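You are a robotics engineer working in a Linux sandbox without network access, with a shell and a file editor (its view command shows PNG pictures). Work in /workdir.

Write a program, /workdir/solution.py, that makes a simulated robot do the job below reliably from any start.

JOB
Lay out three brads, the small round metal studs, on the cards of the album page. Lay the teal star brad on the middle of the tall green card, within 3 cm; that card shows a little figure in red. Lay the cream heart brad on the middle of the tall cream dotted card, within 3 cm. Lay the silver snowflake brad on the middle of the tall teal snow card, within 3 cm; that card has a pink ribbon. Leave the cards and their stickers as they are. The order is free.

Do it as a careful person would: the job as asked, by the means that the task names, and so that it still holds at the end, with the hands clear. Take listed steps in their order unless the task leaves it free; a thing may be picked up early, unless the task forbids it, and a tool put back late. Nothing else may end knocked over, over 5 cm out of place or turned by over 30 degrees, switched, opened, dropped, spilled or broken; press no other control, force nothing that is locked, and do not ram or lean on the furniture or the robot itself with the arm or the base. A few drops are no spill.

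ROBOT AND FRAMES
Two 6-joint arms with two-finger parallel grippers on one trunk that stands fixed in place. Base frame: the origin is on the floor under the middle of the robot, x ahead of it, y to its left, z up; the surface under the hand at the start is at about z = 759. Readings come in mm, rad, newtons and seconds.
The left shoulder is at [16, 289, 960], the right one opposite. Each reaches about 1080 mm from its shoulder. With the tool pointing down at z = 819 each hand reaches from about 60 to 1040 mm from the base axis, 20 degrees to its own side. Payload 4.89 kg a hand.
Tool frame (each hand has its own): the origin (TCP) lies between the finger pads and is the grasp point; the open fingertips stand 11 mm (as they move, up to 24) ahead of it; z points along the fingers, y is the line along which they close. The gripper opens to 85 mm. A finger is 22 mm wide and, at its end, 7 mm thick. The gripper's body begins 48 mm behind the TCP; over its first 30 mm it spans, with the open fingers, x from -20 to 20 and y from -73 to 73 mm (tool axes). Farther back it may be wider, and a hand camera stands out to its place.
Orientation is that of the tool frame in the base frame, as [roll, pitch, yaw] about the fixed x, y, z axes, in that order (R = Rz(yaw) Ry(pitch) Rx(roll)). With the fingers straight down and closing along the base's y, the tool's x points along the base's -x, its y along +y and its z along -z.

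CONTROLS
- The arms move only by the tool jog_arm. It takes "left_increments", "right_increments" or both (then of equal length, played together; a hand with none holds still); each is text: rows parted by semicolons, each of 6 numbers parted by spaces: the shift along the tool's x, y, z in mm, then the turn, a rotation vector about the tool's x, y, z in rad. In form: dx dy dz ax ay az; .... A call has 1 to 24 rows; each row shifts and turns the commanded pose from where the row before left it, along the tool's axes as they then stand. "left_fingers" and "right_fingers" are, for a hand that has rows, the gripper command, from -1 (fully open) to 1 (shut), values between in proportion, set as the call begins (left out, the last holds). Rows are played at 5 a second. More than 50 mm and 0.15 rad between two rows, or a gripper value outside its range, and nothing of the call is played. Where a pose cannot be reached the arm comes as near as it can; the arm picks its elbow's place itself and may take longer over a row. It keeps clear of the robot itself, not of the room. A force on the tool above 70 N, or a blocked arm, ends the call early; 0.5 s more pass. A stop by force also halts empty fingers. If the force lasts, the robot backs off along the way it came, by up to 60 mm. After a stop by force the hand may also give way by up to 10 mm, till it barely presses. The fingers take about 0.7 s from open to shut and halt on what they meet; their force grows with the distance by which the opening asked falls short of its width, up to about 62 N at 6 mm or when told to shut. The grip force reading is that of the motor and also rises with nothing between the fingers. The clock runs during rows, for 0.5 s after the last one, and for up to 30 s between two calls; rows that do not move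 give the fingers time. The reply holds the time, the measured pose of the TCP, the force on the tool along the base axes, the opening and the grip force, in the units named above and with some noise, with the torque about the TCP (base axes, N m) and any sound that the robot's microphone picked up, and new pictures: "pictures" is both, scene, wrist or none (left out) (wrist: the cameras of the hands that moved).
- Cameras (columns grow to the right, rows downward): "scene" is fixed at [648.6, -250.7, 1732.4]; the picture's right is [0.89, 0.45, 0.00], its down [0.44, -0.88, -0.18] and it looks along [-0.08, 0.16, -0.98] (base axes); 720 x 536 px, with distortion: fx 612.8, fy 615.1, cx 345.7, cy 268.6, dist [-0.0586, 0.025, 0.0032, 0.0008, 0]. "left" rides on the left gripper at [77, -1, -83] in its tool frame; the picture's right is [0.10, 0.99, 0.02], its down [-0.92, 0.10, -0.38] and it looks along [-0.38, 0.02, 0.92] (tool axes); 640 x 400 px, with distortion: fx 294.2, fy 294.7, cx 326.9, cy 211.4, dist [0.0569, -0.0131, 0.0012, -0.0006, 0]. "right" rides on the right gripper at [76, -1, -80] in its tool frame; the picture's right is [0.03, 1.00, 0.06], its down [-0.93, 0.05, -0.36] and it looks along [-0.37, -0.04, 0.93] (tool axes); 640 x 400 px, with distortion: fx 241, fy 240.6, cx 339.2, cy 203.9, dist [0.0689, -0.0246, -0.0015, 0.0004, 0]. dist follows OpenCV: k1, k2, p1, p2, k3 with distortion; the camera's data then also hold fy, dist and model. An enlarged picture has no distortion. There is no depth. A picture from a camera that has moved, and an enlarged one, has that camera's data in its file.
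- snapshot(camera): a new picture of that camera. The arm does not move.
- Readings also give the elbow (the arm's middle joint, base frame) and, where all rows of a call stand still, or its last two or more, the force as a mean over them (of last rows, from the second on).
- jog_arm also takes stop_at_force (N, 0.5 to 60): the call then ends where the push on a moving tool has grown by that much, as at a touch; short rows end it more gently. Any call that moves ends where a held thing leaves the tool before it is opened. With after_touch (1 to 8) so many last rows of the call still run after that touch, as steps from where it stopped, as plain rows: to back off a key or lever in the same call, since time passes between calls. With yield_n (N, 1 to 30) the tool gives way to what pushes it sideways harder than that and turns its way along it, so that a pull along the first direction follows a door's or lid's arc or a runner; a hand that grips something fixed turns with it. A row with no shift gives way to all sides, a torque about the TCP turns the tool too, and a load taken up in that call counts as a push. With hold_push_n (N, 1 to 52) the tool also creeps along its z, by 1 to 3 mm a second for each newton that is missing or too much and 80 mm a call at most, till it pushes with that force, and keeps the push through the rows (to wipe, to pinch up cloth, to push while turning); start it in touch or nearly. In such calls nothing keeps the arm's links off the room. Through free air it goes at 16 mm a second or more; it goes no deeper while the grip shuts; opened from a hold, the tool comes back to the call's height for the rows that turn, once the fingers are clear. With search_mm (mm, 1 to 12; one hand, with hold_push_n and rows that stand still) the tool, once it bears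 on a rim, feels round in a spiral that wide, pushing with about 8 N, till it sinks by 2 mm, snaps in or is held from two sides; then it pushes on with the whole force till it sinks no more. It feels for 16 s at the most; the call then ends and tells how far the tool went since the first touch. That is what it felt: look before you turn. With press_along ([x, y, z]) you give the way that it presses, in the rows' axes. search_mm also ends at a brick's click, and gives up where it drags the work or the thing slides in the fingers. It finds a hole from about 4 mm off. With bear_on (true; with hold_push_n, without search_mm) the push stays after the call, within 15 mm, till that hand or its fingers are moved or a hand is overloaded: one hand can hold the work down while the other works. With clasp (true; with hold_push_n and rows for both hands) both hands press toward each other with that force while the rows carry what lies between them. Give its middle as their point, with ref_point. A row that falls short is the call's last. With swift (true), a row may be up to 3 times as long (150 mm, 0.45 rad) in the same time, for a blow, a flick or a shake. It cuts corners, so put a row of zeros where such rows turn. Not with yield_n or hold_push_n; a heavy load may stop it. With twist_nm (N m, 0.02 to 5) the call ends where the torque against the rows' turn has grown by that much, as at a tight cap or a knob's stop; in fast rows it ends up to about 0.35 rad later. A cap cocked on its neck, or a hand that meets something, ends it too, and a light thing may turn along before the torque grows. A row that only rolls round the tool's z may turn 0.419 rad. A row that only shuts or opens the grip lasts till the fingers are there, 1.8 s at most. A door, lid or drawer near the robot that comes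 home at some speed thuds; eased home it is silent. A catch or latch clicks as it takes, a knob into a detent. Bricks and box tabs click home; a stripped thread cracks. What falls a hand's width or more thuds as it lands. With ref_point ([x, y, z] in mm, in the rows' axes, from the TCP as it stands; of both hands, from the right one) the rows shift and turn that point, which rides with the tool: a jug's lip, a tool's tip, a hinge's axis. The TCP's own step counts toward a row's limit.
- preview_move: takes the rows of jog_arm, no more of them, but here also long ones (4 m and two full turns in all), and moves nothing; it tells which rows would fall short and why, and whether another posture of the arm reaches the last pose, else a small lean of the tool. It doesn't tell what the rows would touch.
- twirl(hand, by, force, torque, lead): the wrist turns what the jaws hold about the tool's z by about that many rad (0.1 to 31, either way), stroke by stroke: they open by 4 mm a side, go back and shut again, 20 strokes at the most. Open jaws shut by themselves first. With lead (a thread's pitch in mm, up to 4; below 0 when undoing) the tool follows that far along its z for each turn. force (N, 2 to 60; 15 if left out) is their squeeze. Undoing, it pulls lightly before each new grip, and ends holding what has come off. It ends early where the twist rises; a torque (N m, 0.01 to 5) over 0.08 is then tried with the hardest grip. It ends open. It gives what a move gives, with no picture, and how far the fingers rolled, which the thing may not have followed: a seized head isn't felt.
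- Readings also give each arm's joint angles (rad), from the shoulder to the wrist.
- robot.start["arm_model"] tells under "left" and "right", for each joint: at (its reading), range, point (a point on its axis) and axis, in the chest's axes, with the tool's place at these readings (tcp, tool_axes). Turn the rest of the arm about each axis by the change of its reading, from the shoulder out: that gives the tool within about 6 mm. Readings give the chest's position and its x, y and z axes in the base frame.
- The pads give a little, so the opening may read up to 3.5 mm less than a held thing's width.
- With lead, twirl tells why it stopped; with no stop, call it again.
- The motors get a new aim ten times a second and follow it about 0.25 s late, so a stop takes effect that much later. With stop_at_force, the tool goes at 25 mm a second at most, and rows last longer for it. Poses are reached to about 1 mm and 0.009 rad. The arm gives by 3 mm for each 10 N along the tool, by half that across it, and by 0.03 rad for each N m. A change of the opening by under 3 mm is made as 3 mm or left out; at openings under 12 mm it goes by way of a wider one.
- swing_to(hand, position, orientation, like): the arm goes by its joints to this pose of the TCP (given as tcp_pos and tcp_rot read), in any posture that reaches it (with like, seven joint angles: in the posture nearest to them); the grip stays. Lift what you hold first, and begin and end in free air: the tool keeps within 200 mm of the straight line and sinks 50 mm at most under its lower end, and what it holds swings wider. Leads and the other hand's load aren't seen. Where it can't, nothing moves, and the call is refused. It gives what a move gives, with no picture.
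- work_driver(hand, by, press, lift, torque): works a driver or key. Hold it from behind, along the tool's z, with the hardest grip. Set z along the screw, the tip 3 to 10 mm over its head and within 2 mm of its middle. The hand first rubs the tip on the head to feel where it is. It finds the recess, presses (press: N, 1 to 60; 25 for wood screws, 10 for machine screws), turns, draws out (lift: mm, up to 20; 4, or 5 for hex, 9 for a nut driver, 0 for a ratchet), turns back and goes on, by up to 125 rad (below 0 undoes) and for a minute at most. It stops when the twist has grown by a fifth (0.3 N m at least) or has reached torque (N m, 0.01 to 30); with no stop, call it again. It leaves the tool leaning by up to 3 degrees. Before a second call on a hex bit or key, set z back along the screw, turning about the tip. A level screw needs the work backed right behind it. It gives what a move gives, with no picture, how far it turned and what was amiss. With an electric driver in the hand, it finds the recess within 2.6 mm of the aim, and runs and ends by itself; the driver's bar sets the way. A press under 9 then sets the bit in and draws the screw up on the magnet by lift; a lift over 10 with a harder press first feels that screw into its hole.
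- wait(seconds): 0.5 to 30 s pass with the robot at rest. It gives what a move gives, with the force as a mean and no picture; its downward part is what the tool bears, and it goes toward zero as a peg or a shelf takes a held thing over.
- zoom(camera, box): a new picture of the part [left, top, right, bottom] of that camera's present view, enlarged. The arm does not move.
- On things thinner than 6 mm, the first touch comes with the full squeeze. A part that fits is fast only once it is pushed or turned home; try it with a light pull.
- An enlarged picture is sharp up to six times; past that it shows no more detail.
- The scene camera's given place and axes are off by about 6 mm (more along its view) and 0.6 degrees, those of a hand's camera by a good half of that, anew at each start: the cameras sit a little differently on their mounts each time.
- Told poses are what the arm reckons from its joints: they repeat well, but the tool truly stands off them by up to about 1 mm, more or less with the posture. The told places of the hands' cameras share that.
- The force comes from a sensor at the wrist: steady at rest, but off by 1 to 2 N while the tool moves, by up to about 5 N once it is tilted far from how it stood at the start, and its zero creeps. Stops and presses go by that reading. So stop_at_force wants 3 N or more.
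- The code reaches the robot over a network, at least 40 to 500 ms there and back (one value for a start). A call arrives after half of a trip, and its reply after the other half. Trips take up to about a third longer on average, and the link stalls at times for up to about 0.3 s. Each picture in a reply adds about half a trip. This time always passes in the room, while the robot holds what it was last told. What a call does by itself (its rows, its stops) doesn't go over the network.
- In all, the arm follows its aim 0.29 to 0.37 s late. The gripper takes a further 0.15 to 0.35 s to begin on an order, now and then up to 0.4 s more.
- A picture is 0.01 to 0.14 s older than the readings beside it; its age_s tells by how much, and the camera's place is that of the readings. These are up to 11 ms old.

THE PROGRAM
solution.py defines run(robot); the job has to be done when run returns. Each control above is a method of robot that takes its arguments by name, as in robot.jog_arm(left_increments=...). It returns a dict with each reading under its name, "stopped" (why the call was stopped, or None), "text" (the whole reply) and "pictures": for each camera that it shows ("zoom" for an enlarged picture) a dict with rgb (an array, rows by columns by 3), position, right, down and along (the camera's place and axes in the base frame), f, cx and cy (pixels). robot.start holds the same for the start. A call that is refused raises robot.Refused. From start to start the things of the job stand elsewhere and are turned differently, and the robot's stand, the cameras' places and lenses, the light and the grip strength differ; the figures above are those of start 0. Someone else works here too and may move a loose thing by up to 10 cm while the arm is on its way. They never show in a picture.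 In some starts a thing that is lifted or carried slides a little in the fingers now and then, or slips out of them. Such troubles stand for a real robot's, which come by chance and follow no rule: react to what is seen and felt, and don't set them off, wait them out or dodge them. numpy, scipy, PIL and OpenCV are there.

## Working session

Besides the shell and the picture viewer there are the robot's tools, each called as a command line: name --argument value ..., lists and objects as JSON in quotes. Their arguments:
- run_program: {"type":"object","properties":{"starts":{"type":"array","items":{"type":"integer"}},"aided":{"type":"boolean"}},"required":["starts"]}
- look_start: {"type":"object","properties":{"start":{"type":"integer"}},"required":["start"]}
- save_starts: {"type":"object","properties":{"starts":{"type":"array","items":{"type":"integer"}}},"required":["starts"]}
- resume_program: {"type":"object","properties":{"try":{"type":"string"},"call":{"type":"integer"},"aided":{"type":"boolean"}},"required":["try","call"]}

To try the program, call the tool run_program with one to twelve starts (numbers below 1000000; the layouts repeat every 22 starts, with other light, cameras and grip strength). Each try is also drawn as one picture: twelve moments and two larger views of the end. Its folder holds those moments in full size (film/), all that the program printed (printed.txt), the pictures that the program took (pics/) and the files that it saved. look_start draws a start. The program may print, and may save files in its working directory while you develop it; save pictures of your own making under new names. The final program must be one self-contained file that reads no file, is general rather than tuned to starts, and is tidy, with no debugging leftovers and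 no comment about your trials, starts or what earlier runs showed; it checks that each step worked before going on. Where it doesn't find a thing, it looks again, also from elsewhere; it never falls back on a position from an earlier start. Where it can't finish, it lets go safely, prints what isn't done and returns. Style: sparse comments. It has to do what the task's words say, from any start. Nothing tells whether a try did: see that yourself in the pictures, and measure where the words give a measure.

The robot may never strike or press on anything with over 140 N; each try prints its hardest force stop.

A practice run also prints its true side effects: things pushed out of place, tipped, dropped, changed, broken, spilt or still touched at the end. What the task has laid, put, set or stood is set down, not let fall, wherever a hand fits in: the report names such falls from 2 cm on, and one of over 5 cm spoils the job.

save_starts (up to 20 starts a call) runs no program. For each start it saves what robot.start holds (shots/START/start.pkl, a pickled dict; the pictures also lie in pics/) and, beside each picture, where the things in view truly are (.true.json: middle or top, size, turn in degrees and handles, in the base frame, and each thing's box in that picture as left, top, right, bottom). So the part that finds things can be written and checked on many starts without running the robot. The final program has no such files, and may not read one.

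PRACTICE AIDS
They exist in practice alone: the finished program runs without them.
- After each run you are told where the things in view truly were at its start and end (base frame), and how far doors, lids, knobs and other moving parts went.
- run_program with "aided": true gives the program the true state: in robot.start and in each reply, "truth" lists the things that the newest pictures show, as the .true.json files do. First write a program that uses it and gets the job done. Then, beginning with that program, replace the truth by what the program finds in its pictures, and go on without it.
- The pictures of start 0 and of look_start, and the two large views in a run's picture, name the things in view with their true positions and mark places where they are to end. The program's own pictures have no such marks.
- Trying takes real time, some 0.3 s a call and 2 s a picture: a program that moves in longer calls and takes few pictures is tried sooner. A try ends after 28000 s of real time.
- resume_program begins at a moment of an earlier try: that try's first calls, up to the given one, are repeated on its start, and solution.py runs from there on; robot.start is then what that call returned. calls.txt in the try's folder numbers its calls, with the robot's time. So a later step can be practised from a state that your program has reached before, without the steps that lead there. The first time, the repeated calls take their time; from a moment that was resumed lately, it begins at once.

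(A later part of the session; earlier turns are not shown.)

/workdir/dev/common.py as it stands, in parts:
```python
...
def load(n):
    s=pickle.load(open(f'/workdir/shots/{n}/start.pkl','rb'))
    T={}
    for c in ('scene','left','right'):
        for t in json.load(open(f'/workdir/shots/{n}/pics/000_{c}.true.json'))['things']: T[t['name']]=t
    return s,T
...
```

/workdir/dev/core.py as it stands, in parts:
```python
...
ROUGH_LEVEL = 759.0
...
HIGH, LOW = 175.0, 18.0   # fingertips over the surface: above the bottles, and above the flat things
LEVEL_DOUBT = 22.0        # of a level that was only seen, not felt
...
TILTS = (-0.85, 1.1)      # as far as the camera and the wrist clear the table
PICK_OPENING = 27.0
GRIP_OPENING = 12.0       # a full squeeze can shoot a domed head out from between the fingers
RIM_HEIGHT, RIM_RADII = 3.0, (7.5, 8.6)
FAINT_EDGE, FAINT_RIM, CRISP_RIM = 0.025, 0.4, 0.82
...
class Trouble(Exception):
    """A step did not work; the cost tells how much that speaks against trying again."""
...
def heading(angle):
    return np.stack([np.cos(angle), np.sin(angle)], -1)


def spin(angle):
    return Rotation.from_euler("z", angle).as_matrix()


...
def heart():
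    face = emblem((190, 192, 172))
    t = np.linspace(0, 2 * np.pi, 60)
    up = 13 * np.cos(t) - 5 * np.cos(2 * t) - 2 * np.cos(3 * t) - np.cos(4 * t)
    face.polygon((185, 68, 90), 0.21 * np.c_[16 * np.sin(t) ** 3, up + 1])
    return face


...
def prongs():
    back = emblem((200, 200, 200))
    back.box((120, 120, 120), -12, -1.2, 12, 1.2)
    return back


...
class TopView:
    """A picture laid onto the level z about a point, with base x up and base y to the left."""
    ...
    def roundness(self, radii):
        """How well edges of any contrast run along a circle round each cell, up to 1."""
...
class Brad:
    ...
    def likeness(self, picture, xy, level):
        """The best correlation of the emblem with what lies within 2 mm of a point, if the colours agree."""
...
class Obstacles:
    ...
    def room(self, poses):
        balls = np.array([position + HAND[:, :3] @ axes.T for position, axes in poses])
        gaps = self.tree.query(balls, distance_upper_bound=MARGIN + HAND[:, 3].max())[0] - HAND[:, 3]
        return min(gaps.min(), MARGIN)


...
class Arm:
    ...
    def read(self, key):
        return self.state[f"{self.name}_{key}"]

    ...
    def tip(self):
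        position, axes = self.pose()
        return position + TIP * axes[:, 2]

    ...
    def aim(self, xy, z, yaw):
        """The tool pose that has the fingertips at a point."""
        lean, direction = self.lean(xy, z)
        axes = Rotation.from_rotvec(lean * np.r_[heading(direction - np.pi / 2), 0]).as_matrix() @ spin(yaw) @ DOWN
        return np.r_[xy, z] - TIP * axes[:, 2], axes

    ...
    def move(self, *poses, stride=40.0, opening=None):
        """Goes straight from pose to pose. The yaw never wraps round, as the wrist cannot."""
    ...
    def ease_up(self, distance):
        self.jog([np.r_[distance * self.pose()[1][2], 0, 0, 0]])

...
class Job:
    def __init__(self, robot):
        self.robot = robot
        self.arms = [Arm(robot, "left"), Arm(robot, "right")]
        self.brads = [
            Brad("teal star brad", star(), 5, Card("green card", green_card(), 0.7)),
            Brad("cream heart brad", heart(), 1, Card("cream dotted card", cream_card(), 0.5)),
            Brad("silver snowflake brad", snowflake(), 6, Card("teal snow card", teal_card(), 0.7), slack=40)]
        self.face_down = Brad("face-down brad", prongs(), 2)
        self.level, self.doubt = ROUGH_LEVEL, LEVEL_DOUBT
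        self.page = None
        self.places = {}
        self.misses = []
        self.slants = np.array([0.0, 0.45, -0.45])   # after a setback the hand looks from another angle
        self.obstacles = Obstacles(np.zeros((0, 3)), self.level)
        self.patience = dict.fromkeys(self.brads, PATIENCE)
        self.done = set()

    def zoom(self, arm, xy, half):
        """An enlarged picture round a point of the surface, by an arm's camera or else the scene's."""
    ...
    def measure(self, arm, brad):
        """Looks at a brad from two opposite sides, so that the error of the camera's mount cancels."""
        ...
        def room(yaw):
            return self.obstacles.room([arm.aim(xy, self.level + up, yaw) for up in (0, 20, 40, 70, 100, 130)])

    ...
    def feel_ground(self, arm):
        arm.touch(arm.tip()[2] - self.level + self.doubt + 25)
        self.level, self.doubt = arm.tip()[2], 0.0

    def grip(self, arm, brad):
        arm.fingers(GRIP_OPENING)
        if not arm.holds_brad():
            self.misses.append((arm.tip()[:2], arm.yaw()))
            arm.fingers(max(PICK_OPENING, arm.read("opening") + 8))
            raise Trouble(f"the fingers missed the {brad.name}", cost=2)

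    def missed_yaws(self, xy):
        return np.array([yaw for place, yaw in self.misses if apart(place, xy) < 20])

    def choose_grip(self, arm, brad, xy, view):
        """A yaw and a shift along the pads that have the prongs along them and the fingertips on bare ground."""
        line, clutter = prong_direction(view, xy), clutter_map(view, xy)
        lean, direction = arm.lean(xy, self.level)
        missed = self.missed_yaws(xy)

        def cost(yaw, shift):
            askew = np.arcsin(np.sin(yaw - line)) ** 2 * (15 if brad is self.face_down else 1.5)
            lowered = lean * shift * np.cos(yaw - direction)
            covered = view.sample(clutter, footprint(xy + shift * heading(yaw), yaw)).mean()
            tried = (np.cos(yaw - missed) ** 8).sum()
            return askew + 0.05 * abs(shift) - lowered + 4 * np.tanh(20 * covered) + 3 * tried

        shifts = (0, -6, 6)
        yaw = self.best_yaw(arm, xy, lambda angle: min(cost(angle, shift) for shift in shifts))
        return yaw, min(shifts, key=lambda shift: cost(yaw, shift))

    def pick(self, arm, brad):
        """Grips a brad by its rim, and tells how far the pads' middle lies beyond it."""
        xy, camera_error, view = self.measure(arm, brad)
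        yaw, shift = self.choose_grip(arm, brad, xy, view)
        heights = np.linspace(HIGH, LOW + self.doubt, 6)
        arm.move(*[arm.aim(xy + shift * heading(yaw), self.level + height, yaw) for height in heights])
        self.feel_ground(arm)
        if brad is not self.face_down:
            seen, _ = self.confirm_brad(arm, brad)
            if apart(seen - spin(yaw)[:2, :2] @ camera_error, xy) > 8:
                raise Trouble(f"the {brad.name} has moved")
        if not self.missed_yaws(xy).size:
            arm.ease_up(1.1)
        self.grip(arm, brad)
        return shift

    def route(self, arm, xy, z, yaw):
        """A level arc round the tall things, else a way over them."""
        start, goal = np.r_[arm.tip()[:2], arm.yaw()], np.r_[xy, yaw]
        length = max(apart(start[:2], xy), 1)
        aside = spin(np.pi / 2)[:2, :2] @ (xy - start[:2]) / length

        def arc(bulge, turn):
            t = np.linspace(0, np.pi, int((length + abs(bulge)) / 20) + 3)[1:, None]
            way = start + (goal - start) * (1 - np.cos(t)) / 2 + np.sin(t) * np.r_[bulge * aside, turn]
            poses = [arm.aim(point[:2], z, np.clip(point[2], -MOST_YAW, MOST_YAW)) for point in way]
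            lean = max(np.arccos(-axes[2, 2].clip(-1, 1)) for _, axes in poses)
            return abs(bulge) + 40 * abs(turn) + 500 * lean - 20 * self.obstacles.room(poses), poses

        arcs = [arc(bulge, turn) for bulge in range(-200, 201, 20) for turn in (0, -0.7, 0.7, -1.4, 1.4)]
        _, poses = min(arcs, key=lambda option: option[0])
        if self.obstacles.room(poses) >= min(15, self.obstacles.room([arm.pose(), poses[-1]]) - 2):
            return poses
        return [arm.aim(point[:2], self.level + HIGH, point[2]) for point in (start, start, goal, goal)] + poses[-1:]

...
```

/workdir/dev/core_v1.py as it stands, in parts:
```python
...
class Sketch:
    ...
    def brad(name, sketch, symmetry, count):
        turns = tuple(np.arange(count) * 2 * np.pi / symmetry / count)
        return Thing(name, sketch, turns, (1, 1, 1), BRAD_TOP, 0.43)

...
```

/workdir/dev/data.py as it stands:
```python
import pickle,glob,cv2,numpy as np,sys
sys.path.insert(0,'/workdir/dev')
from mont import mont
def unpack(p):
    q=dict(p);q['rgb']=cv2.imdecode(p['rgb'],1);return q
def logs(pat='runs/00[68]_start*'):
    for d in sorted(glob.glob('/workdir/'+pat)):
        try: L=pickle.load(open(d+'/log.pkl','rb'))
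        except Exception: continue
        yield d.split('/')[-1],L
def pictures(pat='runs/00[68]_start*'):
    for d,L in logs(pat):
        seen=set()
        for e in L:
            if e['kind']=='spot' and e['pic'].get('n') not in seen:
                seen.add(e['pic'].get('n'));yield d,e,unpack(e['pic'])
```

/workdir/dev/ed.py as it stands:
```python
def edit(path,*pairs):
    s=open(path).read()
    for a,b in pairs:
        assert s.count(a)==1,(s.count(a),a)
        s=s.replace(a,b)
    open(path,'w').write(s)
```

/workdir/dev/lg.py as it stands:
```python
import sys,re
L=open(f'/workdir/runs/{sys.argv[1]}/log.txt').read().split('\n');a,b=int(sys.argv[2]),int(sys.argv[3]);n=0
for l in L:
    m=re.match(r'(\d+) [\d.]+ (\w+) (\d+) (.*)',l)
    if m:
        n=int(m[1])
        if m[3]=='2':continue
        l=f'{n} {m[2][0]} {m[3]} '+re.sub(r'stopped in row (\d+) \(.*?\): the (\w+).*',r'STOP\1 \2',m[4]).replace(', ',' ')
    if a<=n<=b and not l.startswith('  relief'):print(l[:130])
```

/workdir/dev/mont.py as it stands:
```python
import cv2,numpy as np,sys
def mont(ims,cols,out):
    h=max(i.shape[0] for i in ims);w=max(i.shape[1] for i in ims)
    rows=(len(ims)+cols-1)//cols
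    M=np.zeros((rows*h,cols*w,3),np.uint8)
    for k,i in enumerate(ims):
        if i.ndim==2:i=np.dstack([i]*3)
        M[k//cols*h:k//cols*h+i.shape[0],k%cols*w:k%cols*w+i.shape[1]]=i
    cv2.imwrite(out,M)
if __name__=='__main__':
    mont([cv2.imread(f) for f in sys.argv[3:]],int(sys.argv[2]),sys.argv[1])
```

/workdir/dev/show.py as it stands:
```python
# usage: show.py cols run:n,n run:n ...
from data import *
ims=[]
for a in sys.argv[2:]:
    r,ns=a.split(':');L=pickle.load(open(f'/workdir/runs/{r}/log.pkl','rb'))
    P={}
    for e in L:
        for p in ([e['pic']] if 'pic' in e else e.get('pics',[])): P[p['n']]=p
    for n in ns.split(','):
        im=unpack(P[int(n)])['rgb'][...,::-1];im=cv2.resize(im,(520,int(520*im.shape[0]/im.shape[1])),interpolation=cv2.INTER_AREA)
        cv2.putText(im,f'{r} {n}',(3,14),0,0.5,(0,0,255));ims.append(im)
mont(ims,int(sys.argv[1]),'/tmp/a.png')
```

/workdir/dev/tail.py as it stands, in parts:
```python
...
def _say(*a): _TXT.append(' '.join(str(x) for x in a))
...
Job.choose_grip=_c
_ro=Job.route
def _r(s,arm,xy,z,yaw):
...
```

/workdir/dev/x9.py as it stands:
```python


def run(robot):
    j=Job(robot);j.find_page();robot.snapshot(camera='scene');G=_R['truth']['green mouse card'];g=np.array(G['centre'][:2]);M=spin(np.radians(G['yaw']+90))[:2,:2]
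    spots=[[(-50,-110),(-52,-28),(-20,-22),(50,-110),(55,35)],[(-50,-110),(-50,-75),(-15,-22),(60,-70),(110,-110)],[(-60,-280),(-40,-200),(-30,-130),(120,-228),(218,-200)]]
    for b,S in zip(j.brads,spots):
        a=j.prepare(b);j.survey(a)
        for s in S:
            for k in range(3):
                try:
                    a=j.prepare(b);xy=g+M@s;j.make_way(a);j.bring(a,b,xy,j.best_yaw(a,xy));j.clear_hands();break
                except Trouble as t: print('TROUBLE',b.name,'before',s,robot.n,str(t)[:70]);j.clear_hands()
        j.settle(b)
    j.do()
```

run_program --starts '[12,13]' --aided true

```text
start 12: the program ran to its end; ended at 997 s after 547 calls; force stops 3, the hardest at 70 N; side effects: none; picture: runs/023_start12/film.png
truly, at the start (base frame, mm): teal star brad middle [492.0, -156.0, 761.0], turned -105.0 degrees; green mouse card middle [656.0, 83.0, 759.0], turned -89.0 degrees; cream heart brad middle [554.0, 16.0, 761.0], turned -61.0 degrees; cream dotted card middle [812.0, 94.0, 759.0], turned -89.0 degrees; silver snowflake brad middle [545.0, -105.0, 761.0], turned -146.0 degrees; teal snow card middle [824.0, -114.0, 759.0], turned -89.0 degrees; small frosted pot middle [647.0, 245.0, 772.0], turned -89.0 degrees; white backing sliver middle [657.0, 188.0, 759.0], turned -89.0 degrees; white backing sliver middle [672.0, 199.0, 759.0], turned -89.0 degrees; tiny holly cutout middle [652.0, 214.0, 759.0], turned -89.0 degrees; white backing sliver middle [697.0, 199.0, 759.0], turned -89.0 degrees; scalloped sticker middle [709.0, 119.0, 759.0], turned -89.0 degrees; gingham paper scrap middle [688.0, 269.0, 759.0], turned -89.0 degrees; bauble sticker middle [707.0, 97.0, 760.0], turned -89.0 degrees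; masking tape roll middle [549.0, 190.0, 768.0], turned -89.0 degrees; tiny paper heart middle [687.0, 79.0, 760.0], turned -89.0 degrees
truly, at the end (base frame, mm): teal star brad middle [660.0, 85.0, 762.0], turned -166.0 degrees; green mouse card middle [664.0, 81.0, 759.0], turned -89.0 degrees; cream heart brad middle [815.0, 90.0, 762.0], turned -106.0 degrees; cream dotted card middle [820.0, 94.0, 759.0], turned -88.0 degrees; silver snowflake brad middle [826.0, -126.0, 762.0], turned 58.0 degrees; teal snow card middle [834.0, -124.0, 759.0], turned -89.0 degrees; white paint cap middle [558.0, -397.0, 838.0], turned -94.0 degrees; inner red case latch middle [519.0, 409.0, 779.0], turned to -0.0 degrees (shut 0.0, open 80.0); green paint bottle middle [558.0, -397.0, 799.0], turned -94.0 degrees; circle punch lever middle [536.0, -509.0, 816.0], turned to -15.0 degrees (shut -15.0, open 1.0); circle punch ram middle [535.0, -510.0, 794.0], slid to -13.6 (shut -14.0, open 2.0); masking tape roll middle [549.0, 190.0, 768.0], turned -89.0 degrees; yellow circle punch middle [537.0, -509.0, 783.0], turned -58.0 degrees; tiny holly cutout middle [600.0, 308.0, 757.0], turned -47.0 degrees; frosted snowflake middle [603.0, -199.0, 759.0], turned -89.0 degrees; zigzag border cutout middle [639.0, -242.0, 759.0], turned -89.0 degrees
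truly, parts that move: inner red case latch turns from 0 (shut) to 80 (open) degrees: -0 at the start, -0 to -0 on the way, -0 at the end; circle punch lever turns from -15 (shut) to 1 (open) degrees: -15 at the start, -15 to -15 on the way, -15 at the end; circle punch ram slides from -14 (shut) to 2 (open) mm: -13.6 at the start, -13.6 to -13.6 on the way, -13.6 at the end; outer red case latch turns from 0 (shut) to 80 (open) degrees: -0 at the start, -0 to -0 on the way, -0 at the end; teal star brad short prong turns from 0 (shut) to 90 (open) degrees: 90 at the start, 90 to 90.9 on the way, 90.7 at the end; silver snowflake brad long prong turns from 0 (shut) to 90 (open) degrees: 90 at the start, 90 to 95 on the way, 94.8 at the end; teal star brad long prong turns from 0 (shut) to 90 (open) degrees: 90 at the start, 90 to 92.8 on the way, 92.8 at the end; cream heart brad long prong turns from 0 (shut) to 90 (open) degrees: 90 at the start, 90 to 95 on the way, 95 at the end
TROUBLE teal star brad before (55, 35) 98 the fingers missed the teal star brad
TROUBLE cream heart brad before (60, -70) 217 the cream heart brad has moved
cream heart brad: the fingers missed the cream heart brad
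cream heart brad: the fingers missed the cream heart brad
cream heart brad: the fingers missed the cream heart brad
cream heart brad: the fingers missed the cream heart brad
TROUBLE silver snowflake brad before (120, -228) 439 stopped in row 17 (right hand): the held thing left the tool; the comm
TROUBLE silver snowflake brad before (218, -200) 473 the fingers missed the silver snowflake brad
TROUBLE silver snowflake brad before (218, -200) 486 stopped in row 10 (right hand): the held thing left the tool; the comm

start 13: the program ran to its end; ended at 1102 s after 525 calls; force stops 0; side effects: none; picture: runs/023_start13/film.png
truly, at the start (base frame, mm): teal star brad middle [580.0, -41.0, 759.0], turned -78.0 degrees; green mouse card middle [669.0, 121.0, 757.0], turned -87.0 degrees; cream heart brad middle [581.0, -140.0, 759.0], turned 171.0 degrees; cream dotted card middle [825.0, 136.0, 757.0], turned -87.0 degrees; silver snowflake brad middle [515.0, 47.0, 759.0], turned 97.0 degrees; teal snow card middle [842.0, -72.0, 757.0], turned -87.0 degrees; small frosted pot middle [656.0, 283.0, 769.0], turned -87.0 degrees; gingham paper scrap middle [697.0, 308.0, 756.0], turned -87.0 degrees; cellophane wrapper middle [775.0, 323.0, 756.0], its own corners [[709.0, 343.0, 760.0], [727.0, 273.0, 756.0], [841.0, 302.0, 758.0], [822.0, 372.0, 757.0]], 100% lying open; white backing sliver middle [708.0, 238.0, 756.0], turned -87.0 degrees; cellophane wrapper middle [792.0, 260.0, 757.0], its own corners [[722.0, 280.0, 757.0], [738.0, 212.0, 760.0], [863.0, 240.0, 760.0], [847.0, 309.0, 758.0]], 100% lying open; checked paper strip middle [798.0, 301.0, 756.0], turned -87.0 degrees; white backing sliver middle [682.0, 238.0, 756.0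], turned -87.0 degrees; tiny holly cutout middle [663.0, 252.0, 756.0], turned -87.0 degrees; tiny holly cutout middle [661.0, 340.0, 754.0], turned -87.0 degrees; white backing sliver middle [668.0, 226.0, 756.0], turned -87.0 degrees
truly, at the end (base frame, mm): teal star brad middle [673.0, 134.0, 760.0], turned -131.0 degrees; green mouse card middle [671.0, 119.0, 757.0], turned -88.0 degrees; cream heart brad middle [789.0, 30.0, 760.0], turned 159.0 degrees; cream dotted card middle [826.0, 136.0, 757.0], turned -89.0 degrees; silver snowflake brad middle [842.0, -71.0, 760.0], turned -178.0 degrees; teal snow card middle [841.0, -67.0, 757.0], turned -88.0 degrees; inner red case latch middle [506.0, 431.0, 780.0], turned to -0.0 degrees (shut 0.0, open 80.0); white paint cap middle [616.0, -337.0, 836.0], turned -62.0 degrees; masking tape roll middle [560.0, 225.0, 766.0], turned -87.0 degrees; green paint bottle middle [616.0, -337.0, 797.0], turned -62.0 degrees; circle punch lever middle [587.0, -495.0, 814.0], turned to -15.0 degrees (shut -15.0, open 1.0); yellow circle punch middle [587.0, -494.0, 780.0], turned -26.0 degrees; white foam dot middle [544.0, 96.0, 757.0], turned -87.0 degrees; small frosted pot middle [656.0, 283.0, 769.0], turned -87.0 degrees; frosted snowflake middle [623.0, -161.0, 756.0], turned -87.0 degrees; tiny holly cutout middle [661.0, 340.0, 754.0], turned -87.0 degrees
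truly, parts that move: circle punch lever turns from -15 (shut) to 1 (open) degrees: -15 at the start, -15 to -15 on the way, -15 at the end; circle punch ram slides from -14 (shut) to 2 (open) mm: -13.6 at the start, -13.6 to -13.6 on the way, -13.6 at the end; silver snowflake brad long prong turns from 0 (shut) to 90 (open) degrees: 90 at the start, 90 to 95 on the way, 95 at the end; teal star brad short prong turns from 0 (shut) to 90 (open) degrees: 90 at the start, 89.2 to 90.4 on the way, 89.2 at the end; teal star brad long prong turns from 0 (shut) to 90 (open) degrees: 90 at the start, 90 to 95 on the way, 95 at the end; inner red case latch turns from 0 (shut) to 80 (open) degrees: -0 at the start, -0 to -0 on the way, -0 at the end; cream heart brad long prong turns from 0 (shut) to 90 (open) degrees: 90 at the start, 90 to 94 on the way, 94 at the end; cream heart brad short prong turns from 0 (shut) to 90 (open) degrees: 90 at the start, 90 to 95 on the way, 92.2 at the end
cream heart brad: the fingers missed the cream heart brad
cream heart brad: the fingers missed the cream heart brad
cream heart brad: the fingers missed the cream heart brad
cream heart brad: the fingers missed the cream heart brad
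cream heart brad: the cream heart brad lies face down
cream heart brad: the face-down brad is not where it was
cream heart brad: the cream heart brad lies face down
cream heart brad: the face-down brad is not where it was
cream heart brad: the cream heart brad lies face down
cream heart brad: the face-down brad is not where it was
TROUBLE silver snowflake brad before (-40, -200) 420 the hand has no room to reach down
TROUBLE silver snowflake brad before (-40, -200) 420 the hand has no room to reach down
TROUBLE silver snowflake brad before (-40, -200) 420 the hand has no room to reach down
TROUBLE silver snowflake brad before (218, -200) 470 the fingers missed the silver snowflake brad
```

```bash
cd /workdir; grep -n "passed its limit" runs/023_start12/log.txt | cut -c1-130; for r in 12 13; do echo == $r; python dev/lg.py 023_start$r 255 350 | grep -v "^[0-9]* l \(24\|6\|14\|13\|21\|9\|10\|11\) \|card [0-9]\|yaw\|brads" | sed 's/\[-*3.1[0-9]* [-0-9.]* /[/; s/   TRUTH//' | cut -c1-100 | head -48; done
```

```text
132:97 182.8 left 4 [707.6, -26.2, 786.7] [3.141, 0.004, -2.697] [-0.3, -0.1, 2.1] 16.0 0.7 stopped in row 1 (left hand): the forc
422:312 569.9 left 4 [769.2, -24.2, 787.2] [3.138, 0.0, 1.646] [-0.4, 0.9, 1.7] 11.5 0.3 stopped in row 2 (left hand): the force o
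638:472 866.2 right 4 [779.8, -142.3, 788.7] [3.14, 0.0, -2.613] [-1.4, -0.3, 4.7] 12.3 0.2 stopped in row 1 (right hand): the for
== 12
  prong [767.5 -22.4] 135 ERR [-0.5 -0.4] -1
  grip 135 shift 0
269 l 1 [766.9 -22.3 804.1] [2.347] [0.5 1.1 -0.1] 26.9 0.0 
270 l 22 [767.5 -22.5 785.1] [2.347] [0.0 0.8 0.4] 26.9 0.1 STOP13 force
271 l 12 [767.6 -22.5 785.1] [2.347] [-0.1 1.0 0.8] 26.9 0.1 STOP3 force
273 l 1 [767.7 -22.4 786.0] [2.347] [0.3 0.9 -0.2] 26.9 0.0 
 cream heart brad [767.0, -24.0, 762.0] -43.0 11
274 l 4 [767.6 -22.4 787.2] [2.347] [0.2 1.2 2.0] 12.0 0.3 
 cream heart brad [767.0, -23.0, 762.0] -43.0 1
275 l 4 [766.9 -22.1 786.3] [2.347] [0.1 0.9 -0.6] 26.9 0.1 
  prong [766.3 -23. ] 135 ERR [-0.7  0. ] -2
  grip 175 shift 0
291 l 12 [766.7 -23.5 784.9] [3.053] [0.4 0.8 0.4] 26.9 0.0 STOP3 force
 cream heart brad [768.0, -26.0, 764.0] -37.0 22
 teal snow card [828.0, -119.0, 759.0] -88.0 0
 white snowflake card [783.0, -17.0, 759.0] -89.0 0
293 l 4 [766.9 -24.0 787.6] [3.053] [0.2 0.7 0.4] 12.9 2.9 STOP4 held
 cream heart brad [769.0, -25.0, 762.0] -39.0 6
294 l 4 [766.9 -24.0 787.6] [3.053] [0.0 0.8 -0.4] 27.2 0.0 
303 l 17 [760.8 -25.8 959.2] [-1.122] [-0.4 0.9 -0.5] 26.9 0.0 
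  prong [768.3 -24.8] 141 ERR [-0.7  0.2] 0
  grip 94 shift 0
310 l 12 [769.3 -24.4 784.9] [1.646] [-0.3 1.0 0.8] 26.9 0.1 STOP3 force
 white snowflake card [778.0, -18.0, 759.0] -89.0 0
312 l 4 [769.2 -24.2 787.2] [1.646] [-0.4 0.9 1.7] 11.5 0.3 STOP2 force
313 l 4 [769.5 -24.3 786.1] [1.646] [0.4 1.1 -0.6] 26.9 0.0 
  prong [770.3 -25. ] 141 ERR [-0.7  0. ] 1
  grip 15 shift 0
329 l 12 [770.5 -25.4 785.0] [-2.878] [0.0 0.6 0.6] 26.9 0.1 STOP3 force
 cream heart brad [772.0, -26.0, 763.0] -42.0 17
 teal snow card [832.0, -127.0, 759.0] -88.0 0
 white snowflake card [781.0, -24.0, 759.0] -90.0 0
331 l 4 [771.0 -25.5 787.6] [-2.878] [0.0 1.5 3.5] 12.0 1.3 
 cream heart brad [772.0, -26.0, 762.0] -43.0 9
332 l 4 [771.0 -25.6 787.7] [-2.878] [0.1 1.0 -0.8] 26.9 0.0 
  prong [771.9 -26.8] 129 ERR [-0.1 -0.8] -8
  grip 66 shift 0
347 l 7 [773.0 -27.5 803.1] [-2.004] [-0.4 0.7 -0.3] 27.2 0.1 
349 l 12 [773.1 -27.6 784.9] [-2.004] [-0.4 0.7 1.1] 27.2 0.1 STOP3 force
 white snowflake card [778.0, -23.0, 759.0] -90.0 0
== 13
  prong [784.3  18.7] 162 ERR [0.3 0.7] 4
  grip 130 shift 0
266 l 15 [784.5 18.8 801.2] [2.264] [0.5 0.3 0.0] 27.7 0.1 
268 l 12 [784.8 19.3 782.4] [2.264] [0.5 0.0 1.2] 27.7 0.0 STOP3 force
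 cream heart brad [787.0, 20.0, 760.0] 158.0 13
270 l 4 [785.0 18.5 785.1] [2.263] [-1.4 -0.8 6.2] 9.5 7.2 
 cream heart brad [787.0, 20.0, 760.0] 159.0 0
271 l 4 [784.6 18.5 785.8] [2.263] [0.6 0.3 0.0] 27.0 0.0 
280 l 17 [782.1 19.4 957.0] [-1.125] [0.3 0.2 0.2] 27.7 0.1 
  prong [786.9  19.7] 159 ERR [-0.1 -0.3] 0
  grip 15 shift 0
285 l 17 [786.2 19.6 800.6] [-2.883] [0.6 0.5 0.4] 27.7 0.1 
287 l 12 [786.4 19.5 782.4] [-2.883] [0.5 -0.1 1.0] 27.7 0.4 STOP3 force
 cream heart brad [788.0, 19.0, 760.0] 154.0 11
 teal snow card [843.0, -77.0, 757.0] -88.0 0
 white snowflake card [794.0, 23.0, 757.0] -88.0 0
289 l 4 [786.2 19.2 783.7] [-2.883] [0.4 -0.3 1.9] 13.3 2.2 STOP4 held
 cream heart brad [788.0, 18.0, 760.0] 152.0 5
290 l 4 [786.3 19.1 784.0] [-2.883] [0.8 -0.1 0.0] 27.0 0.1 
  prong [787.9  18.3] 156 ERR [-0.1  0.3] 4
  grip 94 shift 0
304 l 7 [788.1 18.4 800.6] [1.644] [0.3 0.7 0.3] 27.0 0.1 
306 l 12 [788.2 18.6 782.4] [1.644] [0.6 0.0 1.4] 27.0 0.1 STOP3 force
 cream heart brad [788.0, 20.0, 760.0] 160.0 10
 white snowflake card [790.0, 22.0, 757.0] -86.0 0
308 l 4 [788.3 18.4 785.7] [1.646] [0.5 0.3 1.9] 9.5 0.0 STOP3 held
309 l 4 [788.5 18.5 785.2] [1.646] [0.4 -0.2 0.0] 27.4 0.0 
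318 l 17 [787.1 20.3 957.2] [1.124] [0.3 0.6 -0.1] 27.4 0.0 
  prong [787.3  20.1] 168 ERR [0.3 0.1] 8
  grip 54 shift 0
324 l 8 [787.1 19.6 800.9] [0.946] [0.9 0.3 0.4] 27.4 0.0 
326 l 12 [787.2 19.6 782.4] [0.946] [0.7 0.2 1.2] 27.7 0.6 STOP3 force
330 l 18 [529.7 -14.5 1118.0] [3.14] [0.6 -0.3 0.0] 85.1 0.0 
336 l 17 [787.4 22.1 955.7] [-1.119] [0.6 -0.2 0.3] 27.7 0.1 
339 l 17 [530.1 -15.0 1118.9] [3.138] [0.6 0.5 0.3] 84.7 0.1 
  prong [787.5  19.9] 168 ERR [ 0.5 -0.1] 8
  grip 54 shift 0
```

```bash
cd /workdir/dev; python lg.py 023_start13 319 340 | grep brads | cut -c1-140;  python show.py 3 023_start13:323,327,328 023_start12:311,96,471 2>&1 | tail -1; cat > /tmp/q.py <<'E'
import sys;sys.path.insert(0,'/workdir/dev')
from data import *
import core
fd=core.Brad('x',core.prongs(),2);sn=core.Brad('x',core.heart(),1);s2=core.Brad('x',core.heart(),1,1)
for e in pickle.load(open('/workdir/runs/023_start13/log.pkl','rb')):
    if e['kind']=='spot' and e['pic']['n'] in (269,288,307,327,328):
        t=e['truth']['cream heart brad']
        p=unpack(e['pic'])
        for dz in (0,-2):
            v=core.TopView(p,np.array(t['centre'][:2]),e['level']+3+dz,19,0.4);r=v.roundness(core.RIM_RADII);xy=v.xy[np.unravel_index(r.argmax(),r.shape)]
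            print(p['n'],t['centre'],t['tilt'],r.max().round(2),xy.round(),[round(float(b.likeness(p,xy,e['level']+dz)),2) for b in (fd,sn,s2)])
E
python /tmp/q.py
```

```text
  brads 322 left cream heart brad | heart 0.94 [787.1  17.9] err [ 0.1 -2.1]
  brads 327 left cream heart brad | brad 0.66 [788.1  22.5] 
  brads 328 left cream heart brad | brad 0.71 [788.1  22.5] 
  brads 337 left face-down brad | heart 0.93 [789.3  18.1] err [ 2.3 -1.9]
  brads 338 left face-down brad | heart 0.94 [789.7  18.1] err [ 2.7 -1.9]
KeyError: 323
269 [784.0, 18.0, 760.0] 0 0.83 [782.  20.] [0.35, 0.82, 0.82]
269 [784.0, 18.0, 760.0] 0 0.83 [782.  19.] [0.36, 0.85, 0.85]
288 [787.0, 20.0, 760.0] 0 0.82 [784.  18.] [0.46, 0.86, 0.86]
288 [787.0, 20.0, 760.0] 0 0.82 [786.  19.] [0.47, 0.86, 0.86]
307 [788.0, 18.0, 760.0] 5 0.85 [787.  20.] [0.47, 0.52, 0.52]
307 [788.0, 18.0, 760.0] 5 0.87 [787.  19.] [0.47, 0.52, 0.52]
327 [787.0, 20.0, 760.0] 11 0.83 [788.  22.] [0.66, 0.54, 0.54]
327 [787.0, 20.0, 760.0] 11 0.84 [787.  21.] [0.66, 0.55, 0.0]
328 [787.0, 20.0, 760.0] 11 0.76 [788.  22.] [0.71, 0.53, 0.53]
328 [787.0, 20.0, 760.0] 11 0.77 [787.  21.] [0.7, 0.54, 0.54]
```

View /tmp/a.png

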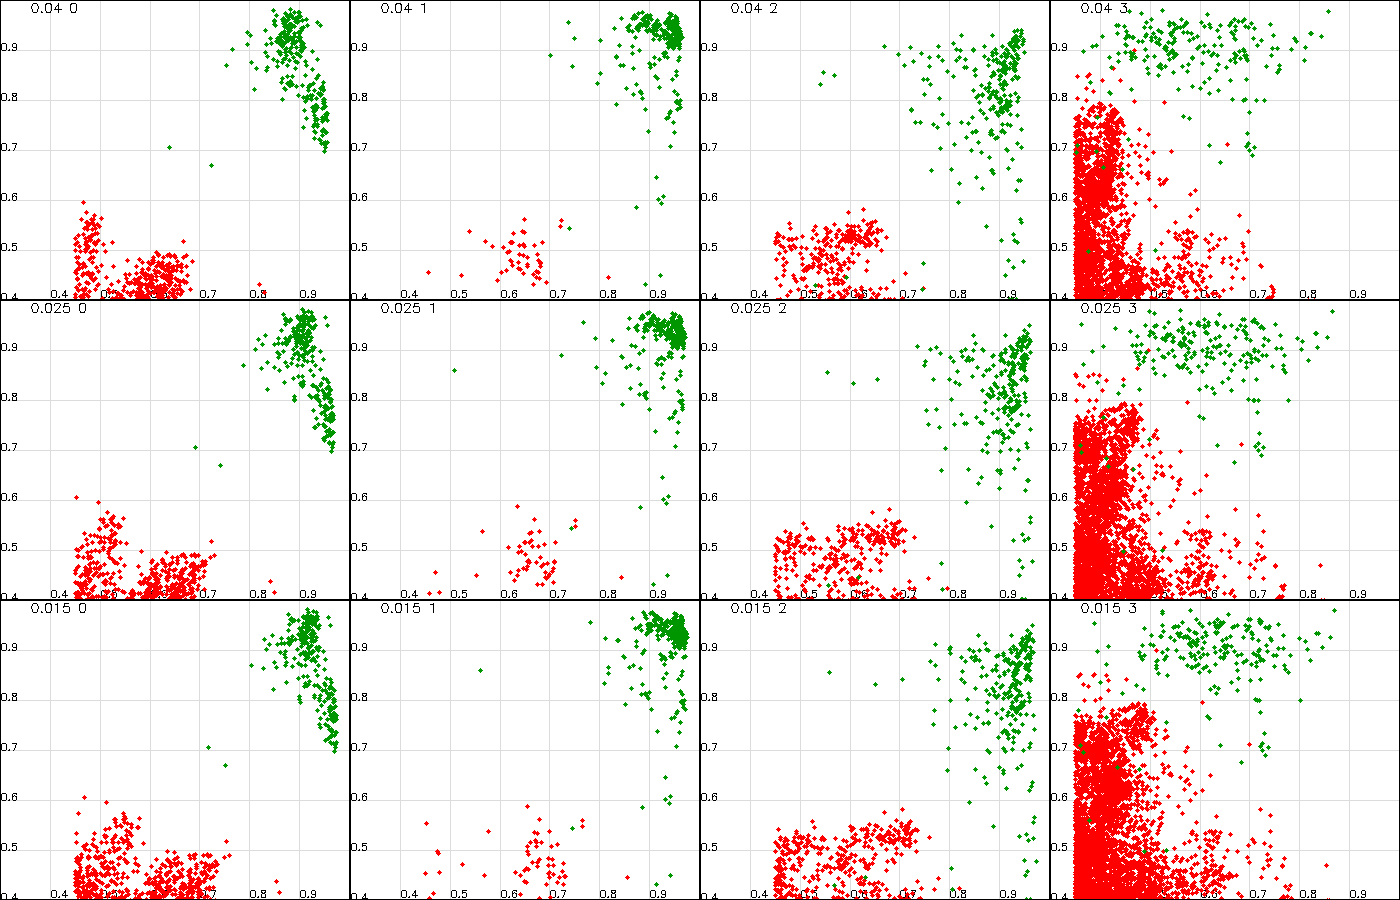

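```bash
cd /workdir/dev; rm /tmp/a.png; python show.py 3 023_start13:322,327,269 023_start12:311,272,292 2>&1 | tail -1
```

```text
(no output)
```

View /tmp/a.png

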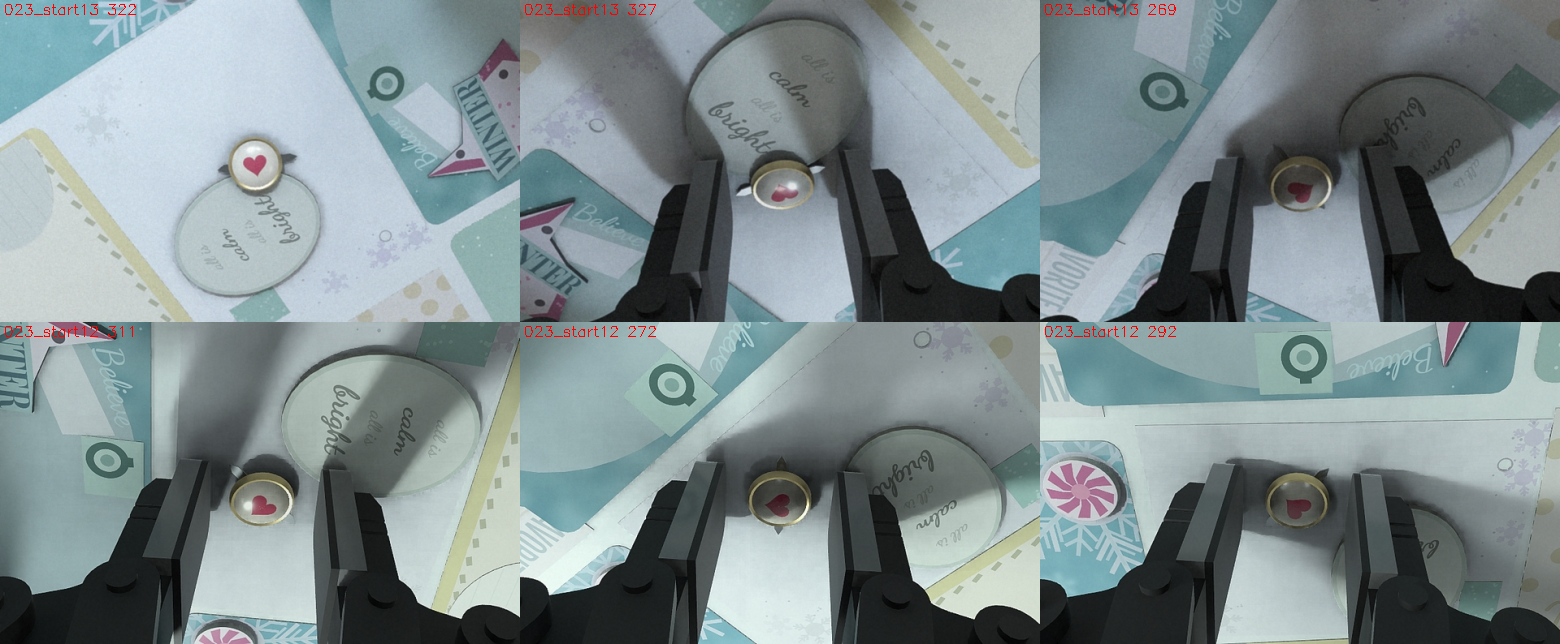

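```bash
cd /workdir/dev && python - <<'E'
from ed import edit
s=open('core.py').read()
a=s.index('    def pick(self, arm, brad):');b=s.index('    def route(self')
s=s[:a]+'''    def find_footing(self, arm, xy, yaw, shift):
        """Feels round a brad for the grip in which the fingertips stand lowest, off any thick sticker."""
        def feel(angle, along):
            arm.move(arm.aim(arm.tip()[:2], self.level + 12, arm.yaw()))
            arm.move(arm.aim(xy + along * heading(angle), self.level + 12, angle))
            self.feel_ground(arm)
            return self.level

        heights = {(yaw, shift): self.level - 0.4}
        for angle in yaw + np.pi / 5 * np.arange(-4, 5):
            sweep = [arm.aim(xy, self.level, between) for between in np.linspace(yaw, angle, 12)]
            if abs(angle) < 1.7 and self.obstacles.room(sweep) > 12:
                for along in (-SHIFT, SHIFT):
                    heights[angle, along] = feel(angle, along) + 0.2 * abs(np.sin(angle - yaw))
        best = min(heights, key=heights.get)
        feel(*best)
        return best

    def sees_rim(self, arm, xy):
        view = TopView(self.zoom(arm, xy, 50), xy, self.level + RIM_HEIGHT, 18, 0.4)
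        return view.roundness(RIM_RADII).max() > FAINT_RIM + 0.1

    def pick(self, arm, brad):
        """Grips a brad by its rim, and tells how far the pads' middle lies beyond it."""
        xy, camera_error, view = self.measure(arm, brad)
        yaw, shift = self.choose_grip(arm, brad, xy, view)
        missed_before = self.missed_yaws(xy).size
        heights = np.linspace(HIGH, LOW + self.doubt, 6)
        arm.move(*[arm.aim(xy + shift * heading(yaw), self.level + height, yaw) for height in heights])
        self.feel_ground(arm)
        if brad is not self.face_down:
            if not self.sees_rim(arm, xy + spin(yaw)[:2, :2] @ camera_error) and not missed_before:
                self.misses.append((xy, yaw))
                raise Trouble(f"the {brad.name} is not between the fingers")
            if missed_before or self.stands_high():
                yaw, shift = self.find_footing(arm, xy, yaw, shift)
        if not (missed_before or self.stands_high()):
            arm.ease_up(1.1)
        self.grip(arm, brad)
        return shift

'''+s[b:]
open('core.py','w').write(s)
edit('core.py',
('''        self.level, self.doubt = arm.tip()[2], 0.0
''','''        self.level, self.doubt = arm.tip()[2], 0.0
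        self.lowest = min(self.lowest, self.level)

    def stands_high(self):
        return self.level > self.lowest + CARD_HEIGHT
'''),
('        self.level, self.doubt = ROUGH_LEVEL, LEVEL_DOUBT\n','        self.level, self.doubt, self.lowest = ROUGH_LEVEL, LEVEL_DOUBT, np.inf\n'),
('shifts = (0, -6, 6)','shifts = (0, -SHIFT, SHIFT)'),
('PICK_OPENING = 27.0\n','CARD_HEIGHT = 1.7         # fingertips that stand higher than this over the mat are on a sticker\nSHIFT = 7.0               # how far off the middle of the pads a brad may be gripped\nPICK_OPENING = 27.0\n'))
edit('tail.py',('_ro=Job.route','''_ff=Job.find_footing
def _f(s,*a):
    l=s.level;r=_ff(s,*a);_say('  footing %.1f -> %.1f yaw %.0f shift %d'%(l-s.lowest,s.level-s.lowest,np.degrees(r[0])%180,r[1]));return r
Job.find_footing=_f
_rn=TopView.roundness
def _n(s,r):
    x=_rn(s,r)
    if len(x)<100:_say('  rim %.2f'%x.max())
    return x
TopView.roundness=_n
_ro=Job.route'''))
E
cd ..; cat dev/core.py dev/x9.py dev/tail.py > solution.py; python -c "import solution"
```

```text
(no output)
```

run_program --starts '[12,13]' --aided true

```text
start 12: the program ran to its end; ended at 1281 s after 734 calls; force stops 0; side effects: none; picture: runs/024_start12/film.png
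truly, at the start (base frame, mm): teal star brad middle [492.0, -156.0, 761.0], turned -105.0 degrees; green mouse card middle [656.0, 83.0, 759.0], turned -89.0 degrees; cream heart brad middle [554.0, 16.0, 761.0], turned -61.0 degrees; cream dotted card middle [812.0, 94.0, 759.0], turned -89.0 degrees; silver snowflake brad middle [545.0, -105.0, 761.0], turned -146.0 degrees; teal snow card middle [824.0, -114.0, 759.0], turned -89.0 degrees; small frosted pot middle [647.0, 245.0, 772.0], turned -89.0 degrees; white backing sliver middle [657.0, 188.0, 759.0], turned -89.0 degrees; white backing sliver middle [672.0, 199.0, 759.0], turned -89.0 degrees; tiny holly cutout middle [652.0, 214.0, 759.0], turned -89.0 degrees; white backing sliver middle [697.0, 199.0, 759.0], turned -89.0 degrees; scalloped sticker middle [709.0, 119.0, 759.0], turned -89.0 degrees; gingham paper scrap middle [688.0, 269.0, 759.0], turned -89.0 degrees; bauble sticker middle [707.0, 97.0, 760.0], turned -89.0 degrees; masking tape roll middle [549.0, 190.0, 768.0], turned -89.0 degrees; tiny paper heart middle [687.0, 79.0, 760.0], turned -89.0 degrees
truly, at the end (base frame, mm): teal star brad middle [671.0, 91.0, 762.0], turned -90.0 degrees; green mouse card middle [674.0, 85.0, 759.0], turned -93.0 degrees; cream heart brad middle [821.0, 86.0, 762.0], turned 7.0 degrees; cream dotted card middle [829.0, 88.0, 759.0], turned -91.0 degrees; silver snowflake brad middle [827.0, -120.0, 762.0], turned 179.0 degrees; teal snow card middle [829.0, -119.0, 759.0], turned -89.0 degrees; white paint cap middle [558.0, -397.0, 838.0], turned -94.0 degrees; inner red case latch middle [519.0, 409.0, 779.0], turned to -0.0 degrees (shut 0.0, open 80.0); green paint bottle middle [558.0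, -397.0, 799.0], turned -94.0 degrees; circle punch lever middle [536.0, -509.0, 816.0], turned to -15.0 degrees (shut -15.0, open 1.0); masking tape roll middle [549.0, 190.0, 768.0], turned -89.0 degrees; circle punch ram middle [535.0, -510.0, 794.0], slid to -13.6 (shut -14.0, open 2.0); yellow circle punch middle [537.0, -509.0, 783.0], turned -58.0 degrees; tiny holly cutout middle [600.0, 308.0, 757.0], turned -47.0 degrees; frosted snowflake middle [603.0, -198.0, 759.0], turned -89.0 degrees; outer red case latch middle [512.0, 600.0, 779.0], turned to -0.0 degrees (shut 0.0, open 80.0)
truly, parts that move: inner red case latch turns from 0 (shut) to 80 (open) degrees: -0 at the start, -0 to -0 on the way, -0 at the end; circle punch lever turns from -15 (shut) to 1 (open) degrees: -15 at the start, -15 to -15 on the way, -15 at the end; circle punch ram slides from -14 (shut) to 2 (open) mm: -13.6 at the start, -13.6 to -13.6 on the way, -13.6 at the end; outer red case latch turns from 0 (shut) to 80 (open) degrees: -0 at the start, -0 to -0 on the way, -0 at the end; teal star brad short prong turns from 0 (shut) to 90 (open) degrees: 90 at the start, 90 to 91.3 on the way, 91.3 at the end; silver snowflake brad long prong turns from 0 (shut) to 90 (open) degrees: 90 at the start, 90 to 95 on the way, 95 at the end; teal star brad long prong turns from 0 (shut) to 90 (open) degrees: 90 at the start, 88.7 to 95 on the way, 95 at the end; cream heart brad long prong turns from 0 (shut) to 90 (open) degrees: 90 at the start, 90 to 90.7 on the way, 90.7 at the end
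TROUBLE teal star brad before (50, -110) 78 the teal star brad is not between the fingers
TROUBLE silver snowflake brad before (120, -228) 540 stopped in row 21 (right hand): the held thing left the tool; the comm

start 13: the program ran to its end; ended at 1148 s after 553 calls; force stops 0; side effects: none; picture: runs/024_start13/film.png
truly, at the start (base frame, mm): teal star brad middle [580.0, -41.0, 759.0], turned -78.0 degrees; green mouse card middle [669.0, 121.0, 757.0], turned -87.0 degrees; cream heart brad middle [581.0, -140.0, 759.0], turned 171.0 degrees; cream dotted card middle [825.0, 136.0, 757.0], turned -87.0 degrees; silver snowflake brad middle [515.0, 47.0, 759.0], turned 97.0 degrees; teal snow card middle [842.0, -72.0, 757.0], turned -87.0 degrees; small frosted pot middle [656.0, 283.0, 769.0], turned -87.0 degrees; gingham paper scrap middle [697.0, 308.0, 756.0], turned -87.0 degrees; cellophane wrapper middle [775.0, 323.0, 756.0], its own corners [[709.0, 343.0, 760.0], [727.0, 273.0, 756.0], [841.0, 302.0, 758.0], [822.0, 372.0, 757.0]], 100% lying open; white backing sliver middle [708.0, 238.0, 756.0], turned -87.0 degrees; cellophane wrapper middle [792.0, 260.0, 757.0], its own corners [[722.0, 280.0, 757.0], [738.0, 212.0, 760.0], [863.0, 240.0, 760.0], [847.0, 309.0, 758.0]], 100% lying open; checked paper strip middle [798.0, 301.0, 756.0], turned -87.0 degrees; white backing sliver middle [682.0, 238.0, 756.0], turned -87.0 degrees; tiny holly cutout middle [663.0, 252.0, 756.0], turned -87.0 degrees; tiny holly cutout middle [661.0, 340.0, 754.0], turned -87.0 degrees; white backing sliver middle [668.0, 226.0, 756.0], turned -87.0 degrees
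truly, at the end (base frame, mm): teal star brad middle [670.0, 129.0, 760.0], turned 99.0 degrees; green mouse card middle [674.0, 122.0, 757.0], turned -84.0 degrees; cream heart brad middle [821.0, 136.0, 760.0], turned 179.0 degrees; cream dotted card middle [826.0, 136.0, 757.0], turned -88.0 degrees; silver snowflake brad middle [841.0, -73.0, 760.0], turned 174.0 degrees; teal snow card middle [841.0, -70.0, 757.0], turned -89.0 degrees; inner red case latch middle [506.0, 431.0, 780.0], turned to -0.0 degrees (shut 0.0, open 80.0); white paint cap middle [616.0, -337.0, 836.0], turned -62.0 degrees; masking tape roll middle [560.0, 225.0, 766.0], turned -87.0 degrees; green paint bottle middle [616.0, -337.0, 797.0], turned -62.0 degrees; circle punch lever middle [587.0, -495.0, 814.0], turned to -15.0 degrees (shut -15.0, open 1.0); yellow circle punch middle [587.0, -494.0, 780.0], turned -26.0 degrees; white foam dot middle [544.0, 96.0, 757.0], turned -87.0 degrees; small frosted pot middle [656.0, 283.0, 769.0], turned -87.0 degrees; frosted snowflake middle [623.0, -161.0, 756.0], turned -88.0 degrees; tiny holly cutout middle [661.0, 340.0, 754.0], turned -87.0 degrees
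truly, parts that move: circle punch lever turns from -15 (shut) to 1 (open) degrees: -15 at the start, -15 to -15 on the way, -15 at the end; circle punch ram slides from -14 (shut) to 2 (open) mm: -13.6 at the start, -13.6 to -13.6 on the way, -13.6 at the end; silver snowflake brad long prong turns from 0 (shut) to 90 (open) degrees: 90 at the start, 90 to 91 on the way, 91 at the end; teal star brad short prong turns from 0 (shut) to 90 (open) degrees: 90 at the start, 90 to 90.3 on the way, 90.3 at the end; teal star brad long prong turns from 0 (shut) to 90 (open) degrees: 90 at the start, 90 to 95 on the way, 95 at the end; inner red case latch turns from 0 (shut) to 80 (open) degrees: -0 at the start, -0 to -0 on the way, -0 at the end; cream heart brad long prong turns from 0 (shut) to 90 (open) degrees: 90 at the start, 90 to 91.1 on the way, 91.1 at the end; cream heart brad short prong turns from 0 (shut) to 90 (open) degrees: 90 at the start, 89.8 to 90.2 on the way, 90.1 at the end
TROUBLE teal star brad before (-20, -22) 62 the fingers missed the teal star brad
TROUBLE silver snowflake brad before (-40, -200) 438 the hand has no room to reach down
TROUBLE silver snowflake brad before (-40, -200) 438 the hand has no room to reach down
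TROUBLE silver snowflake brad before (-40, -200) 438 the hand has no room to reach down
```

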